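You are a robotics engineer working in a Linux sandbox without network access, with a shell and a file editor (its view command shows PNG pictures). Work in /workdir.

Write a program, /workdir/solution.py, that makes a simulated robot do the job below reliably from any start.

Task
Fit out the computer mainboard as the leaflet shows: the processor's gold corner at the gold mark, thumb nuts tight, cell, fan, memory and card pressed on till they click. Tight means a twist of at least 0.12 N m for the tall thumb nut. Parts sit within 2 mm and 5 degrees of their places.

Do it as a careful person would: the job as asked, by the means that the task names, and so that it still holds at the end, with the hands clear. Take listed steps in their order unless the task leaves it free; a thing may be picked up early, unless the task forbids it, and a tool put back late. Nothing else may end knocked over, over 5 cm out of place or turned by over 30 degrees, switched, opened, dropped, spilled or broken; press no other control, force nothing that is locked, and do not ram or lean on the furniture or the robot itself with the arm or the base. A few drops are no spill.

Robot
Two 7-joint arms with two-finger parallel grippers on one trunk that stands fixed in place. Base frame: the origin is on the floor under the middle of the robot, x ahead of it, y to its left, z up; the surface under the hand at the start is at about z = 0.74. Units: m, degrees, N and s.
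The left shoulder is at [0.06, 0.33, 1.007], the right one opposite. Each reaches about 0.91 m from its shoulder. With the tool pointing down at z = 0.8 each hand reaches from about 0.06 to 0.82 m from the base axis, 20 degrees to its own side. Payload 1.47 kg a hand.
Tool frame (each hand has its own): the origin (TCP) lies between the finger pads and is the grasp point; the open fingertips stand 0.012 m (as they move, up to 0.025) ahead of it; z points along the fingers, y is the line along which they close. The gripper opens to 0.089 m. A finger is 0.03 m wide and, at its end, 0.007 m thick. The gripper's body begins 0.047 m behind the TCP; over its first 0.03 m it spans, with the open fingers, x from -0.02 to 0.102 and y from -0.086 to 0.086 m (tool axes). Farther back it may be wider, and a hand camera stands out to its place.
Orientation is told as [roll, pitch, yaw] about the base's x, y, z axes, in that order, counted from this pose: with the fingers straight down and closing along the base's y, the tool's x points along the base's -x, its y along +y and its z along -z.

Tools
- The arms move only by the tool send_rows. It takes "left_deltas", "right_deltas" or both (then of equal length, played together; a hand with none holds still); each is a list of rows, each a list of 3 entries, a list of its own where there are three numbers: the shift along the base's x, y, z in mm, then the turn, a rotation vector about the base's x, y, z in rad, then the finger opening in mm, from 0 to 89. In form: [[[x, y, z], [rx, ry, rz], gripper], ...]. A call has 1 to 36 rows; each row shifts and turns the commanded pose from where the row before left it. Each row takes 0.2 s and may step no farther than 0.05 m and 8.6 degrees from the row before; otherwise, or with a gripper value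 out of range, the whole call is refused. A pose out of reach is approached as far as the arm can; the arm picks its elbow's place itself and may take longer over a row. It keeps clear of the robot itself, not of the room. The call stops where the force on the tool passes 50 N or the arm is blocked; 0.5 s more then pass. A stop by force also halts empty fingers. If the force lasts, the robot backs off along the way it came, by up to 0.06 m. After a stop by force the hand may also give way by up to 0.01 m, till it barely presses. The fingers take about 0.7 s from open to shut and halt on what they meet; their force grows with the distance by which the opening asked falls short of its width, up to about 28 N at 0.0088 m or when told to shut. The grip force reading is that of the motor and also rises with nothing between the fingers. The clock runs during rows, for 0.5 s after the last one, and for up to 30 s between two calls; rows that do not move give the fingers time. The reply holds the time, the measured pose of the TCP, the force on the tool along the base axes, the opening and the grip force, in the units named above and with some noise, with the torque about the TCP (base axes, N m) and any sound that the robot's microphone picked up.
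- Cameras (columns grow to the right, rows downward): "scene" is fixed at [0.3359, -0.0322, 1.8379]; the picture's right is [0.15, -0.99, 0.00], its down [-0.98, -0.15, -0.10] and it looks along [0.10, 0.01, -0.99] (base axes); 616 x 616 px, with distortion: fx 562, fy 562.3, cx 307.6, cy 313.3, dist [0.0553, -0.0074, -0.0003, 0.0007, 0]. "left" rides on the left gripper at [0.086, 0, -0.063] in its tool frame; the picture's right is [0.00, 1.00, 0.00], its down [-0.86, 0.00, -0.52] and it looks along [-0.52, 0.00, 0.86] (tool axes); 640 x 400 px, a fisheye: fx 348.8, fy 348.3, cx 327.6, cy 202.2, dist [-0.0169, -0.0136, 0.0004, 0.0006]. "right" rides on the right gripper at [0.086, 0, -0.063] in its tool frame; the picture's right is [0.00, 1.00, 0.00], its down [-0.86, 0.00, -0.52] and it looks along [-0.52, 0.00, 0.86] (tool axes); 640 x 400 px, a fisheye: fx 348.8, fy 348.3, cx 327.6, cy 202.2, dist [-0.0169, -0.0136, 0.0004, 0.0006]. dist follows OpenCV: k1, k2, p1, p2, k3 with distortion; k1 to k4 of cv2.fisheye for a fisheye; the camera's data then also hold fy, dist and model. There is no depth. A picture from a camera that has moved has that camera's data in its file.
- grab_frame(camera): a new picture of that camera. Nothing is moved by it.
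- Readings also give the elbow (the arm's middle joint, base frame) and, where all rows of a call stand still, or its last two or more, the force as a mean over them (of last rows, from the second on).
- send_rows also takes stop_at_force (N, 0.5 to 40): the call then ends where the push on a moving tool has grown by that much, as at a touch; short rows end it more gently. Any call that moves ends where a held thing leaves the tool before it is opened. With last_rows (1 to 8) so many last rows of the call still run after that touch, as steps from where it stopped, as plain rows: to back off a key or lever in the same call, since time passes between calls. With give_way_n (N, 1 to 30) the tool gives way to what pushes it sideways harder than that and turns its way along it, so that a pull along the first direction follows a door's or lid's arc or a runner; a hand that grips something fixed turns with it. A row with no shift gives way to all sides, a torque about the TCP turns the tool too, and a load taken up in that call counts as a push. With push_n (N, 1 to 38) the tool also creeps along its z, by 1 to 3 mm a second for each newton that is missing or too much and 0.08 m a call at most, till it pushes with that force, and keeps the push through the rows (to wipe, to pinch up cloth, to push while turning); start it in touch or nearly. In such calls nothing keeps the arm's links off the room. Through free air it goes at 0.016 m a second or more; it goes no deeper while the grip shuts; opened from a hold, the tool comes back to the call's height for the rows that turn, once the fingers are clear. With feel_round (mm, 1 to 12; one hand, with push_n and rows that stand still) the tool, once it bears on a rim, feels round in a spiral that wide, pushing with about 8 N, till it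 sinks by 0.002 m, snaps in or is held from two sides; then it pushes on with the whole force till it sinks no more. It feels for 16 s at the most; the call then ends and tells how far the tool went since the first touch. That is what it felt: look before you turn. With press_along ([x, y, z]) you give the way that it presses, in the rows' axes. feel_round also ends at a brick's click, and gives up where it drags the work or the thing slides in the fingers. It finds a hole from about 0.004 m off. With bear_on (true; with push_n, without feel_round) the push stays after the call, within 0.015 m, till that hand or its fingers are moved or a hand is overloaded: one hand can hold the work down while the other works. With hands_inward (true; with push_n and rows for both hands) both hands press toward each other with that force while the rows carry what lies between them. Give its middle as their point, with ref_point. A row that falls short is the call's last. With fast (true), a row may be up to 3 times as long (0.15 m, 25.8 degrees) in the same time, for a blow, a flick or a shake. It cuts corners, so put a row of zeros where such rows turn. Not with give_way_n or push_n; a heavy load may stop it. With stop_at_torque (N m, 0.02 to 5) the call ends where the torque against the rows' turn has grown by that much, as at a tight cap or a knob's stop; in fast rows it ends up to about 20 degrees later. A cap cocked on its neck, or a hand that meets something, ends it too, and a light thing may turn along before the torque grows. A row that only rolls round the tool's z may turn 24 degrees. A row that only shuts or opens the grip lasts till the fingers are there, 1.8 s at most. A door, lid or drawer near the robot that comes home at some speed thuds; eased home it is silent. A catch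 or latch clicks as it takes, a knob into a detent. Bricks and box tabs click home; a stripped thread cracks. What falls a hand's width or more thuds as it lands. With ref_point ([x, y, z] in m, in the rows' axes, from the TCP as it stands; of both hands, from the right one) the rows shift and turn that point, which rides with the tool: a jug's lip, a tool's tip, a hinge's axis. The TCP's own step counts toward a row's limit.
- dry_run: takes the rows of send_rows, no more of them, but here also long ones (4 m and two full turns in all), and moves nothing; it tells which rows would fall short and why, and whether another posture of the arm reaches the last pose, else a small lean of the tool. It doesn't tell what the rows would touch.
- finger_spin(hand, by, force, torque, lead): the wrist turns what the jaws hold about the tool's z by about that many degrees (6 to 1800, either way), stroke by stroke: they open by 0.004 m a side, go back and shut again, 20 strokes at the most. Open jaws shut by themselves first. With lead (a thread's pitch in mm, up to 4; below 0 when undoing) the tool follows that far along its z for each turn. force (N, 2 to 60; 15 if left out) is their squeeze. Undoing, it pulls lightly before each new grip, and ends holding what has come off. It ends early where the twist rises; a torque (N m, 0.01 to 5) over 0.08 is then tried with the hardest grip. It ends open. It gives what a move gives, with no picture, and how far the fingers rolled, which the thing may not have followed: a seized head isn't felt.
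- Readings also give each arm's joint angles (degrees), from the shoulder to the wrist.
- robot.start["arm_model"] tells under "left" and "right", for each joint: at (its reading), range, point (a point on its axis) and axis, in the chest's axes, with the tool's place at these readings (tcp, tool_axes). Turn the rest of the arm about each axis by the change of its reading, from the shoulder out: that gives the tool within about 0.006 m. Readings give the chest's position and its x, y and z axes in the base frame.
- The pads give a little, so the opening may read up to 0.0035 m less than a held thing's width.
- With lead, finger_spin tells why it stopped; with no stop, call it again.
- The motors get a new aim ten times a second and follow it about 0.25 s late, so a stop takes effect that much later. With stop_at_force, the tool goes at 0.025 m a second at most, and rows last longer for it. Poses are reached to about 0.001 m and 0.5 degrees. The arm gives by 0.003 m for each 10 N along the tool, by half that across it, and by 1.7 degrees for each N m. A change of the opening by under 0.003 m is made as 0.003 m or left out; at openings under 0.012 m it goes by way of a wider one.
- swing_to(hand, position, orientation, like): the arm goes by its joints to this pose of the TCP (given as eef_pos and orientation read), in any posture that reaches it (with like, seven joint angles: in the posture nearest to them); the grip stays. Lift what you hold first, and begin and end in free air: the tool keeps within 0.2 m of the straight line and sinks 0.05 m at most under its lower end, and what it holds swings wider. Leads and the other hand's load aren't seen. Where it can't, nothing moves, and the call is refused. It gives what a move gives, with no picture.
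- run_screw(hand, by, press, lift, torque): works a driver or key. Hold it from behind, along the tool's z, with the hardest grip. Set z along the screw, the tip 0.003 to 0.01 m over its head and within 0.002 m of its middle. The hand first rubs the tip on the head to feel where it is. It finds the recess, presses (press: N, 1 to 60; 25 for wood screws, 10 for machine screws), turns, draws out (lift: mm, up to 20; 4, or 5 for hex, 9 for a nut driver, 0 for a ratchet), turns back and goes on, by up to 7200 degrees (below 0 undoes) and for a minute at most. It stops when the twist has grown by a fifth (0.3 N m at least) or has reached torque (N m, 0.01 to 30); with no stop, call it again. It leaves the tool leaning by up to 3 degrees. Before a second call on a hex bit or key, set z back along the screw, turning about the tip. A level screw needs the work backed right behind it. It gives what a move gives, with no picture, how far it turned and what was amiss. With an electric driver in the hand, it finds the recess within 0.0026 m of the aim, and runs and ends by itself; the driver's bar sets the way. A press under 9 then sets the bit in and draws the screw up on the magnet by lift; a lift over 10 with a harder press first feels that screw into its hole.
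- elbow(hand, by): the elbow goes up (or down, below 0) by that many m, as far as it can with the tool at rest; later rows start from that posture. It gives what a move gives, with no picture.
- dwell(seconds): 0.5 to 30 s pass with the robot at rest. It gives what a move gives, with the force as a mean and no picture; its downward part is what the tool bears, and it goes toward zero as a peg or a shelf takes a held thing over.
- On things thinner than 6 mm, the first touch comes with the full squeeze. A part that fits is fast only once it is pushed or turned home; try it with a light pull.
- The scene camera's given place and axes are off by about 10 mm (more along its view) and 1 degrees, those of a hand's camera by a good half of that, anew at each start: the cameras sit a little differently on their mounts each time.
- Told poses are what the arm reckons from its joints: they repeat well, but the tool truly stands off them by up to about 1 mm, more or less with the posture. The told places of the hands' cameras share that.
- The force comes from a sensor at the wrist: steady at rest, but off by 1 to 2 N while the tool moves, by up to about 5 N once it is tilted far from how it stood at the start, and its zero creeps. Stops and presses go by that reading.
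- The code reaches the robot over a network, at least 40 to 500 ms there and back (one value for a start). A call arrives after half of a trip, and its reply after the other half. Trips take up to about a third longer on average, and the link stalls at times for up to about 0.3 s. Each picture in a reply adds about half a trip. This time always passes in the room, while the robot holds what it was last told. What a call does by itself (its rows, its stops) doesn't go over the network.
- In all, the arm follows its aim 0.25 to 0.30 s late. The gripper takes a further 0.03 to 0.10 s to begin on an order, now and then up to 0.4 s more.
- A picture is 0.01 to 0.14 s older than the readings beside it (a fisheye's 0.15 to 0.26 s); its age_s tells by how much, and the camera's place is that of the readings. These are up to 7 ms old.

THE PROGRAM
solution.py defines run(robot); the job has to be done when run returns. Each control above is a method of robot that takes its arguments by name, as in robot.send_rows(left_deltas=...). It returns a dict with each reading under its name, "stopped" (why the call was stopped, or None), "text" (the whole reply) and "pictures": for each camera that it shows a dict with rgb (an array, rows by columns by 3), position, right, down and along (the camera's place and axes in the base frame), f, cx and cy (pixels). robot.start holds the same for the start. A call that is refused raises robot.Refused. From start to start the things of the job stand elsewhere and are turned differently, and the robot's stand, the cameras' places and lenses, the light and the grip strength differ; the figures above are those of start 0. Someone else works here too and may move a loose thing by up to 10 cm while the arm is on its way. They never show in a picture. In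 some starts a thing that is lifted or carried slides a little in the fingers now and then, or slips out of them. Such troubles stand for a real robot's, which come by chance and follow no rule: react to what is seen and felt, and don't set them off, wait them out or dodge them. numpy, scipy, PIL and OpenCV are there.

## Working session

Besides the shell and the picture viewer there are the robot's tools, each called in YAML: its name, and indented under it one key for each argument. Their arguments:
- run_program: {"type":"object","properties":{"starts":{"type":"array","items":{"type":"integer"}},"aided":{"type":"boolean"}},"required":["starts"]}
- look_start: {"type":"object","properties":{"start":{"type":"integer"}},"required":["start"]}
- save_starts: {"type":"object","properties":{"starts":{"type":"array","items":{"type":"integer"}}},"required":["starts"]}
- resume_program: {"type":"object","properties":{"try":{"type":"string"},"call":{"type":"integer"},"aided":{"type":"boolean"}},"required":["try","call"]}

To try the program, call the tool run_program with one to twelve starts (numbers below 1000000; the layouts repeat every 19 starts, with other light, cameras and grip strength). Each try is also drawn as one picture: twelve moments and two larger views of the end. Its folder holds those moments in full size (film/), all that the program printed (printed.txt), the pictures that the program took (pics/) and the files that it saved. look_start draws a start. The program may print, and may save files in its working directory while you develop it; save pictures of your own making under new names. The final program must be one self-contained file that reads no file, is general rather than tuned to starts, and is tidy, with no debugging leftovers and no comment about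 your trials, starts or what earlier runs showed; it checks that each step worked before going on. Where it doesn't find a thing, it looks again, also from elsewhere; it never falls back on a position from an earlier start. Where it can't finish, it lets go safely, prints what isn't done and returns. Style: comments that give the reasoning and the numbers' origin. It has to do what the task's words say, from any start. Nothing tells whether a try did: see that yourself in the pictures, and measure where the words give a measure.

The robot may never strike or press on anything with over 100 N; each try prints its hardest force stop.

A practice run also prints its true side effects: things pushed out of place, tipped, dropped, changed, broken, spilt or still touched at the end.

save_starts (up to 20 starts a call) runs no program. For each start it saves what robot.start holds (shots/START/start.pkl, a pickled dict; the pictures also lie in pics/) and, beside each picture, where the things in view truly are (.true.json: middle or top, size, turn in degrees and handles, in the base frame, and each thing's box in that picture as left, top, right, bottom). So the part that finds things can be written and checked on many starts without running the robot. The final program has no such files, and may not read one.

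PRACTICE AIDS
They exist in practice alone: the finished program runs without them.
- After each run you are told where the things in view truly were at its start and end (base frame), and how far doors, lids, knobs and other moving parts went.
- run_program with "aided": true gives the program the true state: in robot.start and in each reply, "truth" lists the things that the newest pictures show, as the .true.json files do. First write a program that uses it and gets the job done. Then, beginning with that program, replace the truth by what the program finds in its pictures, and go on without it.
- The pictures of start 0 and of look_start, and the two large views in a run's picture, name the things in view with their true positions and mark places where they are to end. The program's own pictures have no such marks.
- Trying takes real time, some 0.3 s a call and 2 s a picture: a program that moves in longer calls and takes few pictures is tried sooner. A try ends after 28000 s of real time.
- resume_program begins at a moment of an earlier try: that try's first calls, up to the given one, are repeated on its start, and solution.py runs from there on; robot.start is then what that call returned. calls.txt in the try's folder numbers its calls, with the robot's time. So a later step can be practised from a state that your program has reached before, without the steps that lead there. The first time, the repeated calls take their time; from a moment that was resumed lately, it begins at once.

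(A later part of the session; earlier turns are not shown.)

```bash
cd /workdir; cat runs/043_start286/printed.txt | tail -30; W=200 ./lg 43_286 | grep '^@' | cut -c1-200 | head -120
```

```text
@ seek memory stick [639.1 -108.7 778.3]
@ note True memory stick [640.2 -90. 762.4] yaw -91.5 tilt 55.2 share 0.59 ev 70 rest 12B TRUE-mid [0.1 1.3 0.1] tilt 53 yaw -90.0
@ find_on_board memory stick True 54s
@ PLAN NUDGE memory stick [640.2 -90. 762.4] yaw -91.5 tilt 55.2 share 0.59 ev 70 rest 12B TRUE-mid [0.1 1.3 0.1] tilt 53 yaw -90.0 1s
@ nudge
@ examine memory stick [639.7 -89.2 762.3] yaw -89.8 tilt 53.5 share 0.60 ev 92 rest 12B TRUE-mid [0.4 0.7 -0.2] tilt 53 yaw -90.0 moved [-0.3 0.6 0.3] 3s
@ PLAN NUDGE memory stick [639.7 -89.2 762.3] yaw -89.8 tilt 53.5 share 0.60 ev 92 rest 12B TRUE-mid [0.4 0.7 -0.2] tilt 53 yaw -90.0 1s
@ nudge
@ PRY right [-1. 0. 0.]
@ seek memory stick [639.6 -75.7 772.2]
@ note True memory stick [637. -87.6 758.3] yaw -88.2 tilt 39.4 share 0.49 ev 36 rest 12B TRUE-mid [-0.3 -2. -1.2] tilt 72 yaw -85.0
@ find_on_board memory stick True 104s
@ PLAN NUDGE memory stick [637. -87.6 758.3] yaw -88.2 tilt 39.4 share 0.49 ev 36 rest 12B TRUE-mid [-0.3 -2. -1.2] tilt 72 yaw -85.0 1s
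@ nudge
@ examine memory stick [636.5 -89.9 758.6] yaw -88.1 tilt 46.0 share 0.47 ev 40 rest 12B TRUE-mid [0.2 -1.1 -0.2] tilt 72 yaw -85.0 moved [-0.5 -0.9 -1.] 3s
@ PLAN NUDGE memory stick [636.5 -89.9 758.6] yaw -88.1 tilt 46.0 share 0.47 ev 40 rest 12B TRUE-mid [0.2 -1.1 -0.2] tilt 72 yaw -85.0 2s
@ nudge
@ seek memory stick [636.8 -77.9 770.2]
@ note True memory stick [583.9 -77.6 798.7] yaw -87.1 tilt 11.5 share 0.71 ev 32 rest 11B TRUE-mid [53. -0.2 -46.1] tilt 71 yaw -85.0
@ find_on_board memory stick True 57s
@ reconsider
@ note True memory stick [637. -91.2 757.1] yaw -86.3 tilt 43.5 share 0.52 ev 40 rest 12B TRUE-mid [-0.4 -1.3 -0.2] tilt 71 yaw -85.0
@ find_on_board memory stick True 92s
@ reconsidered ['memory stick [583.9 -77.6 798.7] yaw -87.1 tilt 11.5 share 0.71 ev 32 rest 11B TRUE-mid [53. -0.2 -46.1] tilt 71 yaw -85.0']
@ PLAN memory stick [583. -80.8 815.1] left CLUTCH(S w11 c0.0) STAGE cost 29.0 to [-38.6 -196.9 -12.2] 3s 01:30:21
@ pick_up
@ examine memory stick [583.8 -77.7 798.5] yaw -87.1 tilt 11.2 share 0.71 ev 32 rest 11B TRUE-mid [52.9 -0.2 -45.9] tilt 71 yaw -85.0 moved [0.1 0. -0.2] 3s
@ hold False 0.0 of 11.2 
@ release 
@ setback the fingers did not get hold of the memory stick
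@ PRINT the fingers did not get hold of the memory stick; trying again
@ seek memory stick [583.1 -80.8 814.9]
@ note True memory stick [637. -90.5 757.2] yaw -86.1 tilt 40.7 share 0.50 ev 36 rest 12B TRUE-mid [-0.4 -1.4 -0.8] tilt 71 yaw -85.0
@ find_on_board memory stick True 82s
@ PLAN memory stick [636.4 -79.6 769.8] left CLUTCH(M w25 c3.4) STAGE cost 44.2 to [-24.5 -197.3 -15.5] 2s 01:32:04
@ pick_up
@ setback the memory stick is not where it was
@ PRINT the memory stick is not where it was; trying again
@ seek memory stick [636.4 -79.6 769.8]
@ find_on_board memory stick False 43s
@ find memory stick False 0s
@ find_on_board memory stick False 71s
@ survey 11
@ find memory stick False 0s
@ note True memory stick [636.7 -90.3 757.2] yaw -86.2 tilt 40.9 share 0.50 ev 36 rest 12B TRUE-mid [-0.2 -1.6 -0.9] tilt 71 yaw -85.0
@ find_on_board memory stick True 104s
@ PLAN memory stick [636.2 -79.4 769.9] left CLUTCH(M w25 c3.4) STAGE cost 46.9 to [-24.4 -197.3 -15.6] 178s 01:36:43
@ pick_up
@ setback the memory stick is not where it was
@ PRINT the memory stick is not where it was; trying again
@ seek memory stick [636.2 -79.4 769.9]
@ note True memory stick [638.6 -118.8 756.5] yaw 89.5 tilt 19.3 share 0.47 ev 44 rest 7B TRUE-mid [1.5 9.3 -4.3] tilt 58 yaw -90.0
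@ find_on_board memory stick True 41s
@ PLAN memory stick [638.5 -113.3 772.3] right CLUTCH(M w8 c6.0) STAGE cost 39.0 to [-29.9 -197.7 -15.8] 3s 01:37:42
@ pick_up
@ setback the memory stick is not where it was
@ PRINT the memory stick is not where it was; trying again
@ seek memory stick [638.5 -113.3 772.3]
@ find_on_board memory stick False 53s
@ find memory stick False 0s
@ find_on_board memory stick False 90s
@ survey 11
@ find memory stick False 0s
@ note True memory stick [584.4 -77.4 796.3] yaw -86.9 tilt 11.1 share 0.73 ev 34 rest 11B TRUE-mid [52.4 -0.5 -43.8] tilt 71 yaw -85.0
@ find_on_board memory stick True 61s
@ PLAN memory stick [583.6 -80.5 812.8] left CLUTCH(M w11 c0.0) STAGE cost 29.8 to [-38.2 -199.5 -12.7] 155s 01:42:17
@ pick_up
@ examine memory stick [584.9 -77.2 795.3] yaw -86.9 tilt 11.2 share 0.73 ev 34 rest 11B TRUE-mid [52.1 -0.7 -42.7] tilt 71 yaw -85.0 moved [0.4 0.2 -1.] 2s
@ hold False 0.0 of 11.1 
@ release 
@ setback the fingers did not get hold of the memory stick
@ PRINT the fingers did not get hold of the memory stick; trying again
@ seek memory stick [583.9 -80.3 811.7]
@ note True memory stick [636.8 -90.7 757.1] yaw -86.2 tilt 40.9 share 0.50 ev 36 rest 12B TRUE-mid [-0.2 -1.3 -0.8] tilt 71 yaw -85.0
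@ find_on_board memory stick True 61s
@ PLAN memory stick [636.2 -79.7 769.8] left CLUTCH(M w25 c3.4) STAGE cost 44.2 to [-24.5 -197.2 -15.7] 2s 01:43:39
@ pick_up
@ setback the memory stick is not where it was
@ PRINT the memory stick is not where it was; trying again
@ seek memory stick [636.2 -79.7 769.8]
@ find_on_board memory stick False 41s
@ find memory stick False 0s
@ reconsider
@ find_on_board memory stick False 41s
@ survey 11
@ find memory stick False 0s
@ reconsidered []
@ find_on_board memory stick False 44s
@ survey 11
@ find memory stick False 0s
@ note True memory stick [671.3 -71.6 798.7] yaw 93.8 tilt 12.9 share 0.62 ev 30 rest 7B TRUE-mid [-35.9 -5.7 -46.] tilt 71 yaw -85.0
@ find_on_board memory stick True 56s
@ PLAN memory stick [671.9 -75.3 815.] right g66(F w7 c0.5) cost 9.5 to [73. 21.4 1.] 101s 01:48:08
@ pick_up
@ setback the memory stick is not where it was
@ PRINT the memory stick is not where it was; trying again
@ seek memory stick [671.9 -75.3 815.]
@ note True memory stick [642. -118.5 802.5] yaw 85.7 tilt 49.7 share 0.59 ev 37 rest 8B TRUE-mid [-1.4 1.7 -45.3] tilt 58 yaw -90.0
@ find_on_board memory stick True 54s
@ PLAN memory stick [641.4 -105.7 813.3] right CLUTCH(S w28 c0.0) STAGE cost 16.7 to [-44.9 -189.3 -11.9] 8s 01:49:28
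@ pick_up
@ setback the memory stick is not where it was
@ PRINT the memory stick is not where it was; trying again
@ GIVEUP memory stick the memory stick could not be fitted
@ END left: {'card': 1} calls 447 1537 s wall,1212 s cpu 242 MB
```

View /workdir/runs/043_start286/film.png

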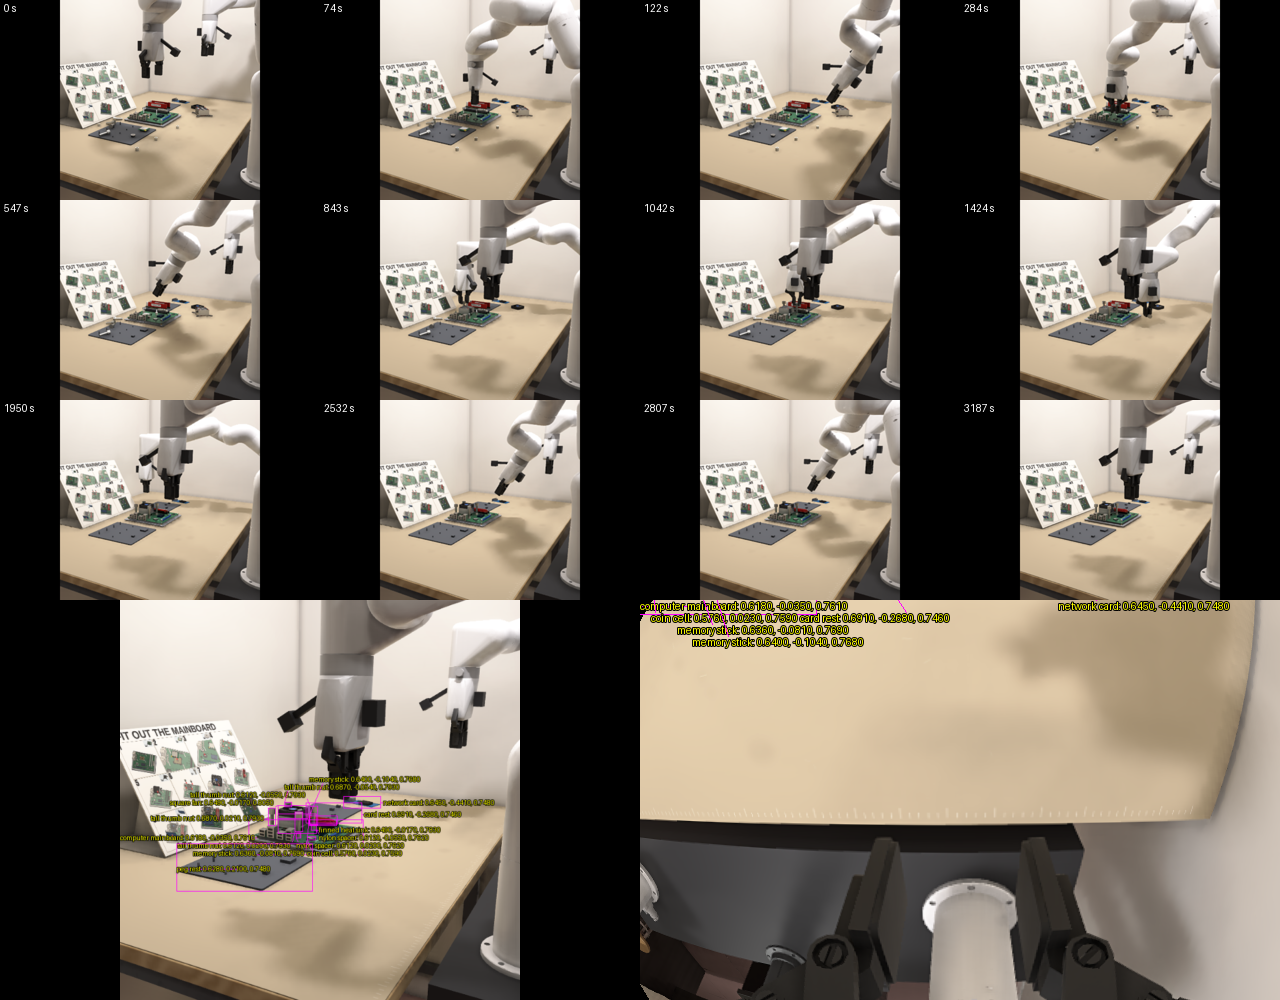

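```bash
cd /workdir; W=170 ./lg 41_286 780 925 | cut -c1-190 | grep -v 'swing\| L 3 \| R 3 ' | head -120; tail -3 runs/041_start286/printed.txt
```

```text
#677 R 19 [-0.5 -0.4 -9.6] g25.8 {'F': 3} -> [428.8,-7.7,767.3] [0.2,0.9,134.4] F [-0.1,0.7,-0.2] T [-0.08,0.01,0.0] o25.6 0.0 
@ hold True 9.5 of 9.8 [0.2 0. -2.6]
#679 R 7 [0. 0. 20.] g0.0 {'F': 10} -> [428.6,-8.0,786.9] [0.2,0.9,134.4] F [-0.2,0.5,-0.8] T [-0.06,-0.01,0.0] o9.5 28.5 
@ hand_over
@ load1 [-0.4 0. -0.1] [-0. 0.1 0.] 11/12 foot [-19.4 -197.4 58.4] yaw -179.7 tilt 41.1 TRUE-mid [0.7 -0.2 0.2] tilt 42 yaw -70.0
#686 L 4 [0. -32.9 -37.7] g26.2 -> [420.3,43.6,883.5] [0.1,-41.0,-90.1] F [0.6,-0.7,0.0] T [0.07,0.1,-0.08] o26.5 0.0 
@ load2 [-0.1 0. 0.2] [-0. 0.7 0.] 11/12 foot [-19.5 -197.4 58.4] yaw -179.7 tilt 41.7 TRUE-mid [0.7 -0.4 0.4] tilt 42 yaw -70.0
#690 L 16 [0.4 -14. -15.2] g26.2 {'F': 5} -> [420.0,23.9,860.0] [-0.2,-41.7,-89.9] F [0.5,-0.8,-0.6] T [0.03,0.09,-0.08] o26.5 0.0 
@ hold True 17.3 of 17.7 [0.3 0. -0.6]
@ release [-19.7 -198.3 58.5] yaw -179.6 tilt 41.7
#693 R 6 [-0. -19.8 22.6] g25.8 -> [420.1,-42.0,860.0] [0.0,-41.2,90.2] F [0.3,0.4,-0.5] T [0.03,0.06,0.02] o25.9 0.1 
@ load2 [0. -0. -0.2] [0. 0. 0.] 44/50 foot [-19.5 -197.8 58.3] yaw -179.7 tilt 41.7 TRUE-mid [-0. -0.4 -0.6] tilt 42 yaw -70.0
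#696 R 4 [-0. -32.9 37.6] g25.8 -> [420.1,-75.4,897.6] [0.0,-41.2,90.2] F [0.4,0.4,-0.6] T [0.05,0.07,0.03] o25.9 0.1 
@ insert
@ board [617.8 -35.5 756.4] yaw -90.1 tilt 0.0 0.83 of 178 [0.2 0.1 -0. -0. -0. 0.1]
@ load1 [0.3 0. 0.] [0. -0.1 0.] 42/50 foot [-55.5 69.4 53.4] yaw -15.3 tilt 0.1 TRUE-mid [-0.3 1.3 -0.2] tilt 1 yaw 90.0
@ board [617.8 -35.6 756.3] yaw -90.1 tilt 0.0 0.81 of 147 [-0.1 -0. -0.1 -0. -0. 0.]
@ load1 [0.1 -0. -0.] [0. 0.1 0.] 36/50 foot [-56. 69.5 35.4] yaw -14.7 tilt 0.0 TRUE-mid [-0.3 0.7 -0.2] tilt 1 yaw 90.0
#711 L 18 [-0.4 0.2 -10.7] g7.7 {'F': 4} -> [687.5,20.4,835.6] [0.0,0.1,74.6] F [0.2,-0.7,0.1] T [0.1,0.14,0.01] o17.3 25.5 ['stopped in row 15 (left hand): FORCE'] 
@ lowered True [-55.4 69.4 19.1] yaw -15.3 tilt 0.1
@ release [-55.4 69.4 19.1] yaw -15.3 tilt 0.1
#713 L 6 [0. 0. 10.] 1deg g24.7 -> [687.6,20.0,846.1] [0.0,0.1,75.1] F [0.9,-0.6,0.1] T [0.08,0.16,0.01] o24.5 0.1 
@ tighten
@ stroke left g0(F w18 c0.0) 29
@ board [617.5 -35.3 756.3] yaw -90.2 tilt 0.0 0.77 of 208 [-0.2 0.2 -0.1 -0. -0. -0.1]
#719 L 15 [-0.1 -0.5 -18.5] g26.2 {'F': 5} -> [687.7,20.1,831.2] [0.2,0.3,-112.6] F [1.6,-0.6,-0.1] T [0.07,0.26,0.02] o24.5 0.0 
#721 L 11 [0. -0. -0.5] 210deg g7.7 {'stop_at_torque': 0.1} -> [687.3,20.2,830.9] [0.1,0.1,37.2] F [1.3,-0.5,-0.4] T [0.05,0.21,0.0] o17.6 26.5 
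#723 L 11 [0. 0. 0.5] 210deg g26.2 -> [687.5,20.9,831.3] [0.2,0.0,-112.7] F [0.9,-0.7,-0.2] T [0.1,0.15,0.02] o26.5 0.0 
#725 L 11 [0. 0. -0.5] 210deg g7.7 {'stop_at_torque': 0.1} -> [686.7,19.6,830.9] [0.1,0.1,37.0] F [-2.1,-1.2,-0.1] T [0.07,0.16,0.03] o17.6 22.4 
#727 L 11 [0. 0. 0.5] 210deg g26.2 -> [687.7,20.3,831.3] [0.4,0.3,-112.5] F [0.8,-0.4,-0.2] T [0.05,0.13,0.02] o26.5 0.0 
#729 L 11 [0. 0. -0.5] 210deg g7.7 {'stop_at_torque': 0.1} -> [687.2,20.1,830.8] [0.1,0.1,37.1] F [-1.9,-0.2,0.0] T [0.09,0.19,0.03] o17.6 25.9 
#731 L 11 [0. 0. 0.5] 210deg g26.2 -> [687.3,19.8,831.7] [0.3,0.2,-112.4] F [1.0,-0.7,-0.1] T [0.09,0.15,0.01] o26.5 0.0 
#733 L 11 [0. 0. -0.5] 210deg g7.7 {'stop_at_torque': 0.1} -> [687.3,20.2,831.3] [0.1,0.2,37.1] F [0.5,-0.8,-0.4] T [0.11,0.13,-0.01] o17.6 26.8 
#735 L 11 [0. 0. 0.5] 210deg g26.2 -> [687.6,20.3,831.9] [0.2,0.0,-112.6] F [1.0,-0.6,-0.4] T [0.08,0.16,0.02] o26.5 0.1 
#737 L 11 [0. 0. -0.5] 210deg g7.7 {'stop_at_torque': 0.1} -> [686.9,20.0,831.0] [0.1,0.3,36.9] F [-2.0,-0.5,0.0] T [0.04,0.27,0.03] o17.6 26.3 
#739 L 11 [0. 0. 0.5] 210deg g26.2 -> [687.5,20.3,830.9] [0.0,0.1,-112.5] F [0.8,-0.6,-0.6] T [0.07,0.14,0.01] o26.5 0.3 
#741 L 11 [0. 0. -0.5] 210deg g7.7 {'stop_at_torque': 0.1} -> [687.2,19.8,831.0] [0.3,0.1,37.2] F [-1.9,-0.9,-0.5] T [0.05,0.2,-0.01] o17.6 26.3 
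#743 L 11 [0. 0. 0.5] 210deg g26.2 -> [687.1,20.2,831.5] [0.2,-0.1,-112.6] F [0.6,-1.0,-0.7] T [0.14,0.1,0.01] o26.5 0.1 
#745 L 11 [0. 0. -0.5] 210deg g7.7 {'stop_at_torque': 0.1} -> [687.0,20.2,830.8] [0.2,0.1,37.4] F [0.4,-0.6,-0.5] T [0.06,0.15,0.0] o17.6 26.1 
#747 L 11 [0. 0. 0.5] 210deg g26.2 -> [687.6,20.5,831.7] [0.1,0.1,-112.8] F [0.8,-0.6,-0.3] T [0.09,0.12,0.01] o26.5 0.0 
#749 L 11 [0. 0. -0.5] 210deg g7.7 {'stop_at_torque': 0.1} -> [687.1,19.8,830.9] [0.3,0.1,36.9] F [-1.3,-0.5,-0.5] T [0.06,0.16,0.03] o17.6 26.0 
#751 L 11 [0. 0. 0.5] 210deg g26.2 -> [687.3,19.8,830.9] [0.3,0.0,-112.8] F [1.0,-0.7,-0.5] T [0.09,0.16,0.01] o26.5 0.1 
#753 L 11 [0. 0. -0.5] 210deg g7.7 {'stop_at_torque': 0.1} -> [687.3,20.1,831.0] [0.2,0.1,37.2] F [0.5,-0.7,-0.1] T [0.1,0.14,0.0] o17.6 26.6 
#755 L 11 [0. 0. 0.5] 210deg g26.2 -> [687.8,19.9,831.1] [0.0,0.2,-112.7] F [1.0,-0.8,-0.2] T [0.11,0.17,0.02] o26.5 0.0 
#757 L 15 [0. 0. -0.5] 210deg g7.7 {'stop_at_torque': 0.1} -> [687.0,20.2,830.8] [0.0,0.1,37.1] F [0.4,-1.0,-0.5] T [0.12,0.12,-0.01] o17.6 26.6 
#759 L 11 [0. 0. 0.5] 210deg g26.2 -> [687.7,20.2,831.6] [0.3,-0.1,-112.7] F [0.8,-0.7,-0.5] T [0.09,0.13,0.01] o26.5 0.0 
#761 L 15 [0. 0. -0.5] 210deg g7.7 {'stop_at_torque': 0.1} -> [687.5,20.2,831.2] [0.2,0.1,176.1] F [1.5,-1.1,-0.2] T [0.11,0.24,-0.1] o17.3 26.5 ['stopped in row 6 (left 
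#763 L 5 [0. 0. 0.5] 71deg g26.2 -> [687.0,20.8,832.1] [0.3,-0.1,-112.4] F [1.0,-0.8,-0.4] T [0.11,0.16,0.0] o26.5 0.0 
#766 L 36 [0. 0. -0.2] 105deg g7.7 {'stop_at_torque': 0.2} -> [687.1,20.0,830.6] [-0.2,0.2,-131.0] F [0.1,-0.5,-0.5] T [0.11,0.15,-0.03] o17.6 27.2 ['stopped in row 7 (le
#768 L 2 [0. 0. 0.2] 18deg g26.2 -> [687.1,20.2,830.6] [-0.2,0.2,-112.5] F [0.4,-0.8,-0.5] T [0.09,0.07,0.01] o26.5 0.0 
#771 L 36 [0. 0. -0.2] 105deg g7.7 {'stop_at_torque': 0.2} -> [686.7,19.5,831.1] [0.0,0.1,-132.3] F [0.7,-0.6,-0.3] T [0.07,0.13,-0.03] o17.6 27.0 ['stopped in row 8 (lef
@ release 
#773 L 4 [0. 0. 45.] g26.2 -> [686.8,20.0,876.4] [0.0,0.1,-132.1] F [0.7,-1.3,-0.7] T [0.18,0.11,0.01] o26.5 0.0 
@ tightened True
@ DONE thumb nut
@ PLAN fan [498.5 -342.2 747.5] right g0(F w56 c0.0) cost 0.5 to [-18. 32. 41.] 0s 00:08:56
@ pick_up
#788 R 5 [15.8 42.2 -25.] g71.8 -> [498.5,-342.7,809.4] [0.0,-0.2,159.4] F [0.1,0.6,-0.1] T [-0.07,0.05,-0.01] o72.0 0.0 
@ examine fan [498.9 -342.6 740.3] yaw 69.3 tilt 0.1 share 0.93 ev 128 rest 0 TRUE-mid [0.1 0.6 -0.8] tilt 0 yaw -21.0 moved [0.4 -0.4 0.2] 0s
#791 R 11 [0.2 -0.8 -26.8] g71.8 {'F': 5} -> [498.8,-342.8,772.6] [0.0,0.4,158.9] F [0.0,0.5,-0.3] T [-0.05,0.03,0.0] o72.0 0.0 
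#792 R 16 [0.1 0.2 -8.1] 1deg g71.8 {'F': 3} -> [499.0,-343.1,763.9] [0.0,-0.1,159.4] F [0.2,0.3,-0.2] T [-0.01,0.06,-0.01] o72.0 0.0 
@ hold True 56.0 of 55.8 [-0.2 0. -0.6]
#794 R 7 [0. 0. 20.] g45.8 {'F': 10} -> [498.9,-343.3,784.1] [0.0,-0.1,159.4] F [-0.1,0.5,-0.9] T [-0.04,0.01,-0.01] o56.0 25.6 
@ insert
@ board [617.4 -35.8 756.5] yaw -90.0 tilt 0.0 0.90 of 100 [-0.1 -0.5 0.1 -0. 0. 0.2]
@ load1 [-0. 0.1 0.1] [0. -0.1 0.] 66/77 foot [-18.4 32.2 73.5] yaw 89.5 tilt 0.1 TRUE-mid [0.5 0.5 -0.5] tilt 0 yaw 0.0
@ board [617.5 -35.7 756.4] yaw -89.9 tilt 0.0 0.86 of 92 [0.1 0.2 0. -0. 0. 0.1]
@ load1 [0. 0. 0.] [0. -0.1 0.1] 57/77 foot [-18.2 32. 56.3] yaw 89.9 tilt 0.2 TRUE-mid [-0.5 0.4 -0.2] tilt 0 yaw 0.0
#805 R 10 [-0.3 0.4 -5.] g45.8 {'F': 4} -> [649.3,-16.9,824.0] [0.3,0.2,-179.9] F [0.2,0.3,-0.7] T [-0.03,0.06,0.0] o56.0 25.4 
@ lowered False [-18.5 31.7 43.9] yaw 89.9 tilt 0.3
@ press from [-18.5 31.7 43.9] yaw 89.9 tilt 0.3
```

```bash
cd /workdir; W=170 ./lg 43_286 1 60 | cut -c1-190 | head -90; sed -n 1,200p devrun.py | grep -n "resume" 
```

```text
@ seek memory stick [639.1 -108.7 778.3]
#1 L swing -> [551.4,39.0,901.4] [0.0,31.1,-179.9] F [0.8,0.4,-0.2] T [-0.06,0.09,-0.02] o20.3 0.1 
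#2 L 3 [0. -0. 0.] g20.0 -> [551.6,39.3,902.1] [0.1,31.1,-179.9] F [0.7,0.1,-0.5] T [-0.02,0.06,0.0] o20.3 0.1 
#4 L swing -> [551.2,-110.6,902.0] [0.1,31.1,-179.9] F [1.1,-0.1,-0.4] T [0.0,0.13,0.02] o20.3 0.0 
#5 L 3 [0. -0. 0.] g20.0 -> [551.2,-110.6,901.9] [0.1,31.1,-179.9] F [1.0,0.1,-0.4] T [-0.03,0.12,0.01] o20.3 0.1 
#7 L swing -> [476.7,-34.6,902.8] [0.2,31.1,-179.8] F [1.0,0.2,-0.3] T [-0.04,0.12,0.0] o20.3 0.1 
#8 L 3 [0. -0. 0.] g20.0 -> [475.9,-36.3,902.2] [0.1,31.1,-179.9] F [1.0,0.3,-0.3] T [-0.05,0.12,-0.01] o20.3 0.1 
@ note True memory stick [640.2 -90. 762.4] yaw -91.5 tilt 55.2 share 0.59 ev 70 rest 12B TRUE-mid [0.1 1.3 0.1] tilt 53 yaw -90.0
@ find_on_board memory stick True 54s
@ PLAN NUDGE memory stick [640.2 -90. 762.4] yaw -91.5 tilt 55.2 share 0.59 ev 70 rest 12B TRUE-mid [0.1 1.3 0.1] tilt 53 yaw -90.0 1s
@ nudge
#10 L swing -> [330.1,379.8,980.1] [0.1,0.0,-179.9] F [1.1,-0.5,0.0] T [0.08,0.18,0.02] o20.3 0.0 
#11 L 3 [-0. -0. -0.] g20.0 -> [330.1,379.7,980.1] [0.1,-0.1,-179.9] F [0.6,-0.8,-0.2] T [0.11,0.11,0.02] o20.3 0.1 
#12 R swing -> [726.3,-144.9,866.6] [-0.1,0.2,0.0] F [0.4,0.8,-0.1] T [-0.11,0.07,-0.02] o0.0 22.6 
#13 R 3 [0. 0.1 0.] g40.0 -> [726.3,-145.1,866.6] [-0.1,0.1,-0.1] F [0.4,0.6,0.0] T [-0.08,0.07,-0.02] o40.0 0.0 
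#15 R 5 [0. 45. -25.] g40.0 -> [726.0,-99.7,841.2] [-0.1,0.1,-0.1] F [0.3,0.7,-0.3] T [-0.09,0.06,-0.02] o40.0 0.2 
@ examine memory stick [639.7 -89.2 762.3] yaw -89.8 tilt 53.5 share 0.60 ev 92 rest 12B TRUE-mid [0.4 0.7 -0.2] tilt 53 yaw -90.0 moved [-0.3 0.6 0.3] 3s
@ PLAN NUDGE memory stick [639.7 -89.2 762.3] yaw -89.8 tilt 53.5 share 0.60 ev 92 rest 12B TRUE-mid [0.4 0.7 -0.2] tilt 53 yaw -90.0 1s
@ nudge
#17 R 3 [0.1 0.1 19.7] g40.0 -> [725.5,-100.0,861.3] [-0.1,0.1,-0.1] F [0.3,1.0,-0.3] T [-0.13,0.07,-0.01] o40.0 0.1 
#18 R swing -> [722.0,-99.6,861.0] [-0.1,0.1,-0.1] F [0.2,0.7,-0.3] T [-0.08,0.06,-0.01] o40.0 0.1 
#19 R 3 [0. 0.1 -19.4] g40.0 -> [721.5,-99.1,841.9] [-0.1,0.1,-0.1] F [0.5,0.7,-0.2] T [-0.08,0.1,-0.01] o40.0 0.1 
#20 R 25 [0.1 -0.1 -45.1] g40.0 {'F': 4} -> [721.4,-98.9,795.5] [-0.1,0.1,-0.1] F [0.2,0.8,-0.4] T [-0.09,0.06,-0.01] o40.0 0.1 
#21 R 24 [-31.8 -0.3 1.3] g40.0 {'F': 5} -> [717.6,-99.6,796.7] [-0.1,-0.3,-0.3] F [0.4,0.5,-0.3] T [-0.05,0.08,-0.02] o40.0 0.1 ['stopped in row 6 (right hand): FORCE'] 
@ PRY right [-1. 0. 0.]
#22 R 35 [0. -40. 30.] g40.0 {'push_n': 5,'press_along': [-1.0,0.0,0.0]} -> [651.5,-139.4,825.7] [0.0,-0.3,-0.2] F [0.3,1.2,-0.5] T [-0.16,0.07,-0.02] o40.0 0.1 
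#23 R 8 [3. 0. 45.] g40.0 -> [654.2,-139.6,870.7] [-0.1,-0.3,-0.2] F [0.3,1.0,-0.3] T [-0.13,0.06,-0.01] o40.0 0.1 
@ seek memory stick [639.6 -75.7 772.2]
#24 R swing -> [329.6,-319.8,979.1] [0.1,0.0,-180.0] F [0.4,0.8,-0.4] T [-0.09,0.07,-0.01] o40.0 0.1 
#25 R 3 [0. -0. 0.] g40.0 -> [329.8,-319.7,979.3] [0.1,0.0,-179.9] F [0.3,0.8,-0.2] T [-0.09,0.07,-0.01] o40.0 0.1 
#26 L swing -> [550.8,39.1,902.2] [-0.1,30.9,-179.9] F [0.8,0.0,-0.3] T [-0.02,0.1,0.0] o20.3 0.0 
#27 L 3 [0. -0. 0.] g20.0 -> [551.4,39.3,902.2] [-0.1,30.9,-179.9] F [0.5,0.2,-0.2] T [-0.03,0.05,0.0] o20.3 0.0 
#29 L swing -> [551.5,-109.8,901.9] [-0.1,30.9,-179.9] F [0.8,0.1,-0.4] T [-0.03,0.08,0.0] o20.3 0.0 
#30 L 3 [0. -0. 0.] g20.0 -> [551.9,-110.5,902.1] [-0.1,30.9,-179.9] F [0.6,0.2,-0.7] T [-0.04,0.04,-0.01] o20.3 0.0 
#32 L swing -> [476.3,-35.8,901.7] [0.0,30.9,-179.9] F [0.9,0.1,-0.7] T [-0.02,0.06,-0.01] o20.3 0.2 
#33 L 3 [0. -0. 0.] g20.0 -> [476.2,-35.7,901.7] [-0.1,30.9,-179.9] F [1.0,0.1,-0.9] T [-0.03,0.07,0.0] o20.3 0.2 
@ note True memory stick [637. -87.6 758.3] yaw -88.2 tilt 39.4 share 0.49 ev 36 rest 12B TRUE-mid [-0.3 -2. -1.2] tilt 72 yaw -85.0
@ find_on_board memory stick True 104s
@ PLAN NUDGE memory stick [637. -87.6 758.3] yaw -88.2 tilt 39.4 share 0.49 ev 36 rest 12B TRUE-mid [-0.3 -2. -1.2] tilt 72 yaw -85.0 1s
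@ nudge
#35 L swing -> [330.0,380.2,979.9] [0.2,0.1,-179.9] F [0.4,-0.2,-0.3] T [0.01,0.06,0.01] o20.3 0.0 
#36 L 3 [-0. -0. -0.] g20.0 -> [330.4,380.0,980.0] [0.1,0.0,-179.9] F [0.6,-0.5,-0.4] T [0.06,0.09,0.01] o20.3 0.1 
#37 R swing -> [719.2,-55.5,865.7] [-0.2,0.0,-0.1] F [0.6,1.0,-0.4] T [-0.12,0.12,-0.01] o40.0 0.1 
#38 R 3 [0.1 0.1 0.] g40.0 -> [719.2,-55.6,865.9] [-0.1,-0.1,-0.2] F [0.5,1.1,-0.1] T [-0.14,0.1,-0.01] o40.0 0.1 
#40 R 5 [0. -45. -25.] g40.0 -> [719.2,-100.6,840.3] [-0.1,-0.1,-0.2] F [0.4,1.0,-0.3] T [-0.13,0.09,-0.02] o40.0 0.1 
@ examine memory stick [636.5 -89.9 758.6] yaw -88.1 tilt 46.0 share 0.47 ev 40 rest 12B TRUE-mid [0.2 -1.1 -0.2] tilt 72 yaw -85.0 moved [-0.5 -0.9 -1.] 3s
@ PLAN NUDGE memory stick [636.5 -89.9 758.6] yaw -88.1 tilt 46.0 share 0.47 ev 40 rest 12B TRUE-mid [0.2 -1.1 -0.2] tilt 72 yaw -85.0 2s
@ nudge
#42 R 3 [-0.1 -0.1 19.1] g40.0 -> [719.2,-100.3,859.7] [-0.1,-0.1,-0.2] F [0.2,1.0,-0.3] T [-0.13,0.06,-0.02] o40.0 0.0 
#43 R swing -> [700.2,-108.0,859.8] [0.2,0.1,134.9] F [0.1,1.0,0.0] T [-0.13,0.04,-0.01] o40.0 0.0 
#44 R 3 [-0. 0. -20.] g40.0 -> [699.7,-108.1,839.2] [0.2,0.1,134.9] F [0.2,1.1,-0.2] T [-0.14,0.05,-0.02] o40.0 0.1 
#45 R 25 [0.4 0.2 -44.6] g40.0 {'F': 4} -> [700.1,-108.0,795.8] [0.0,-0.3,134.9] F [0.3,0.9,0.1] T [-0.1,0.07,-0.01] o40.0 0.1 
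#46 R 11 [-8.5 8.6 -1.2] g40.0 {'F': 5} -> [692.7,-99.3,796.7] [-0.1,0.3,134.7] F [2.4,-0.3,1.9] T [-0.06,0.03,-0.06] o40.0 0.6 
#47 R 8 [2.8 -2.3 47.8] 1deg g40.0 -> [694.4,-101.0,842.8] [0.1,0.2,134.9] F [0.3,0.9,-0.3] T [-0.11,0.07,-0.01] o40.0 0.0 
@ seek memory stick [636.8 -77.9 770.2]
#48 R 3 [-0.4 0.4 21.1] g40.0 -> [694.3,-101.4,864.5] [0.1,0.2,134.8] F [0.1,1.1,-0.6] T [-0.13,0.04,-0.01] o40.0 0.1 
#49 R swing -> [329.4,-320.6,979.9] [0.1,0.1,180.0] F [0.4,0.7,-0.3] T [-0.06,0.09,-0.01] o40.0 0.0 
#50 R 3 [0. -0. 0.] g40.0 -> [330.2,-319.7,979.7] [0.1,0.1,-180.0] F [0.3,1.0,-0.1] T [-0.13,0.07,-0.02] o40.0 0.1 
#51 L swing -> [551.3,39.0,901.7] [-0.1,30.9,180.0] F [1.0,0.3,-0.2] T [-0.05,0.12,-0.02] o20.3 0.1 
#52 L 3 [0. -0. 0.] g20.0 -> [551.4,39.4,901.9] [-0.1,30.9,180.0] F [0.8,0.1,-0.2] T [-0.03,0.1,0.0] o20.3 0.0 
162:if 'resume' in CFG:
164:        c=CFG['resume'][str(START)]; a,b=c['run'].split('_'); D='/workdir/runs/%03d_start%s'%(int(a),b); R=[]
```

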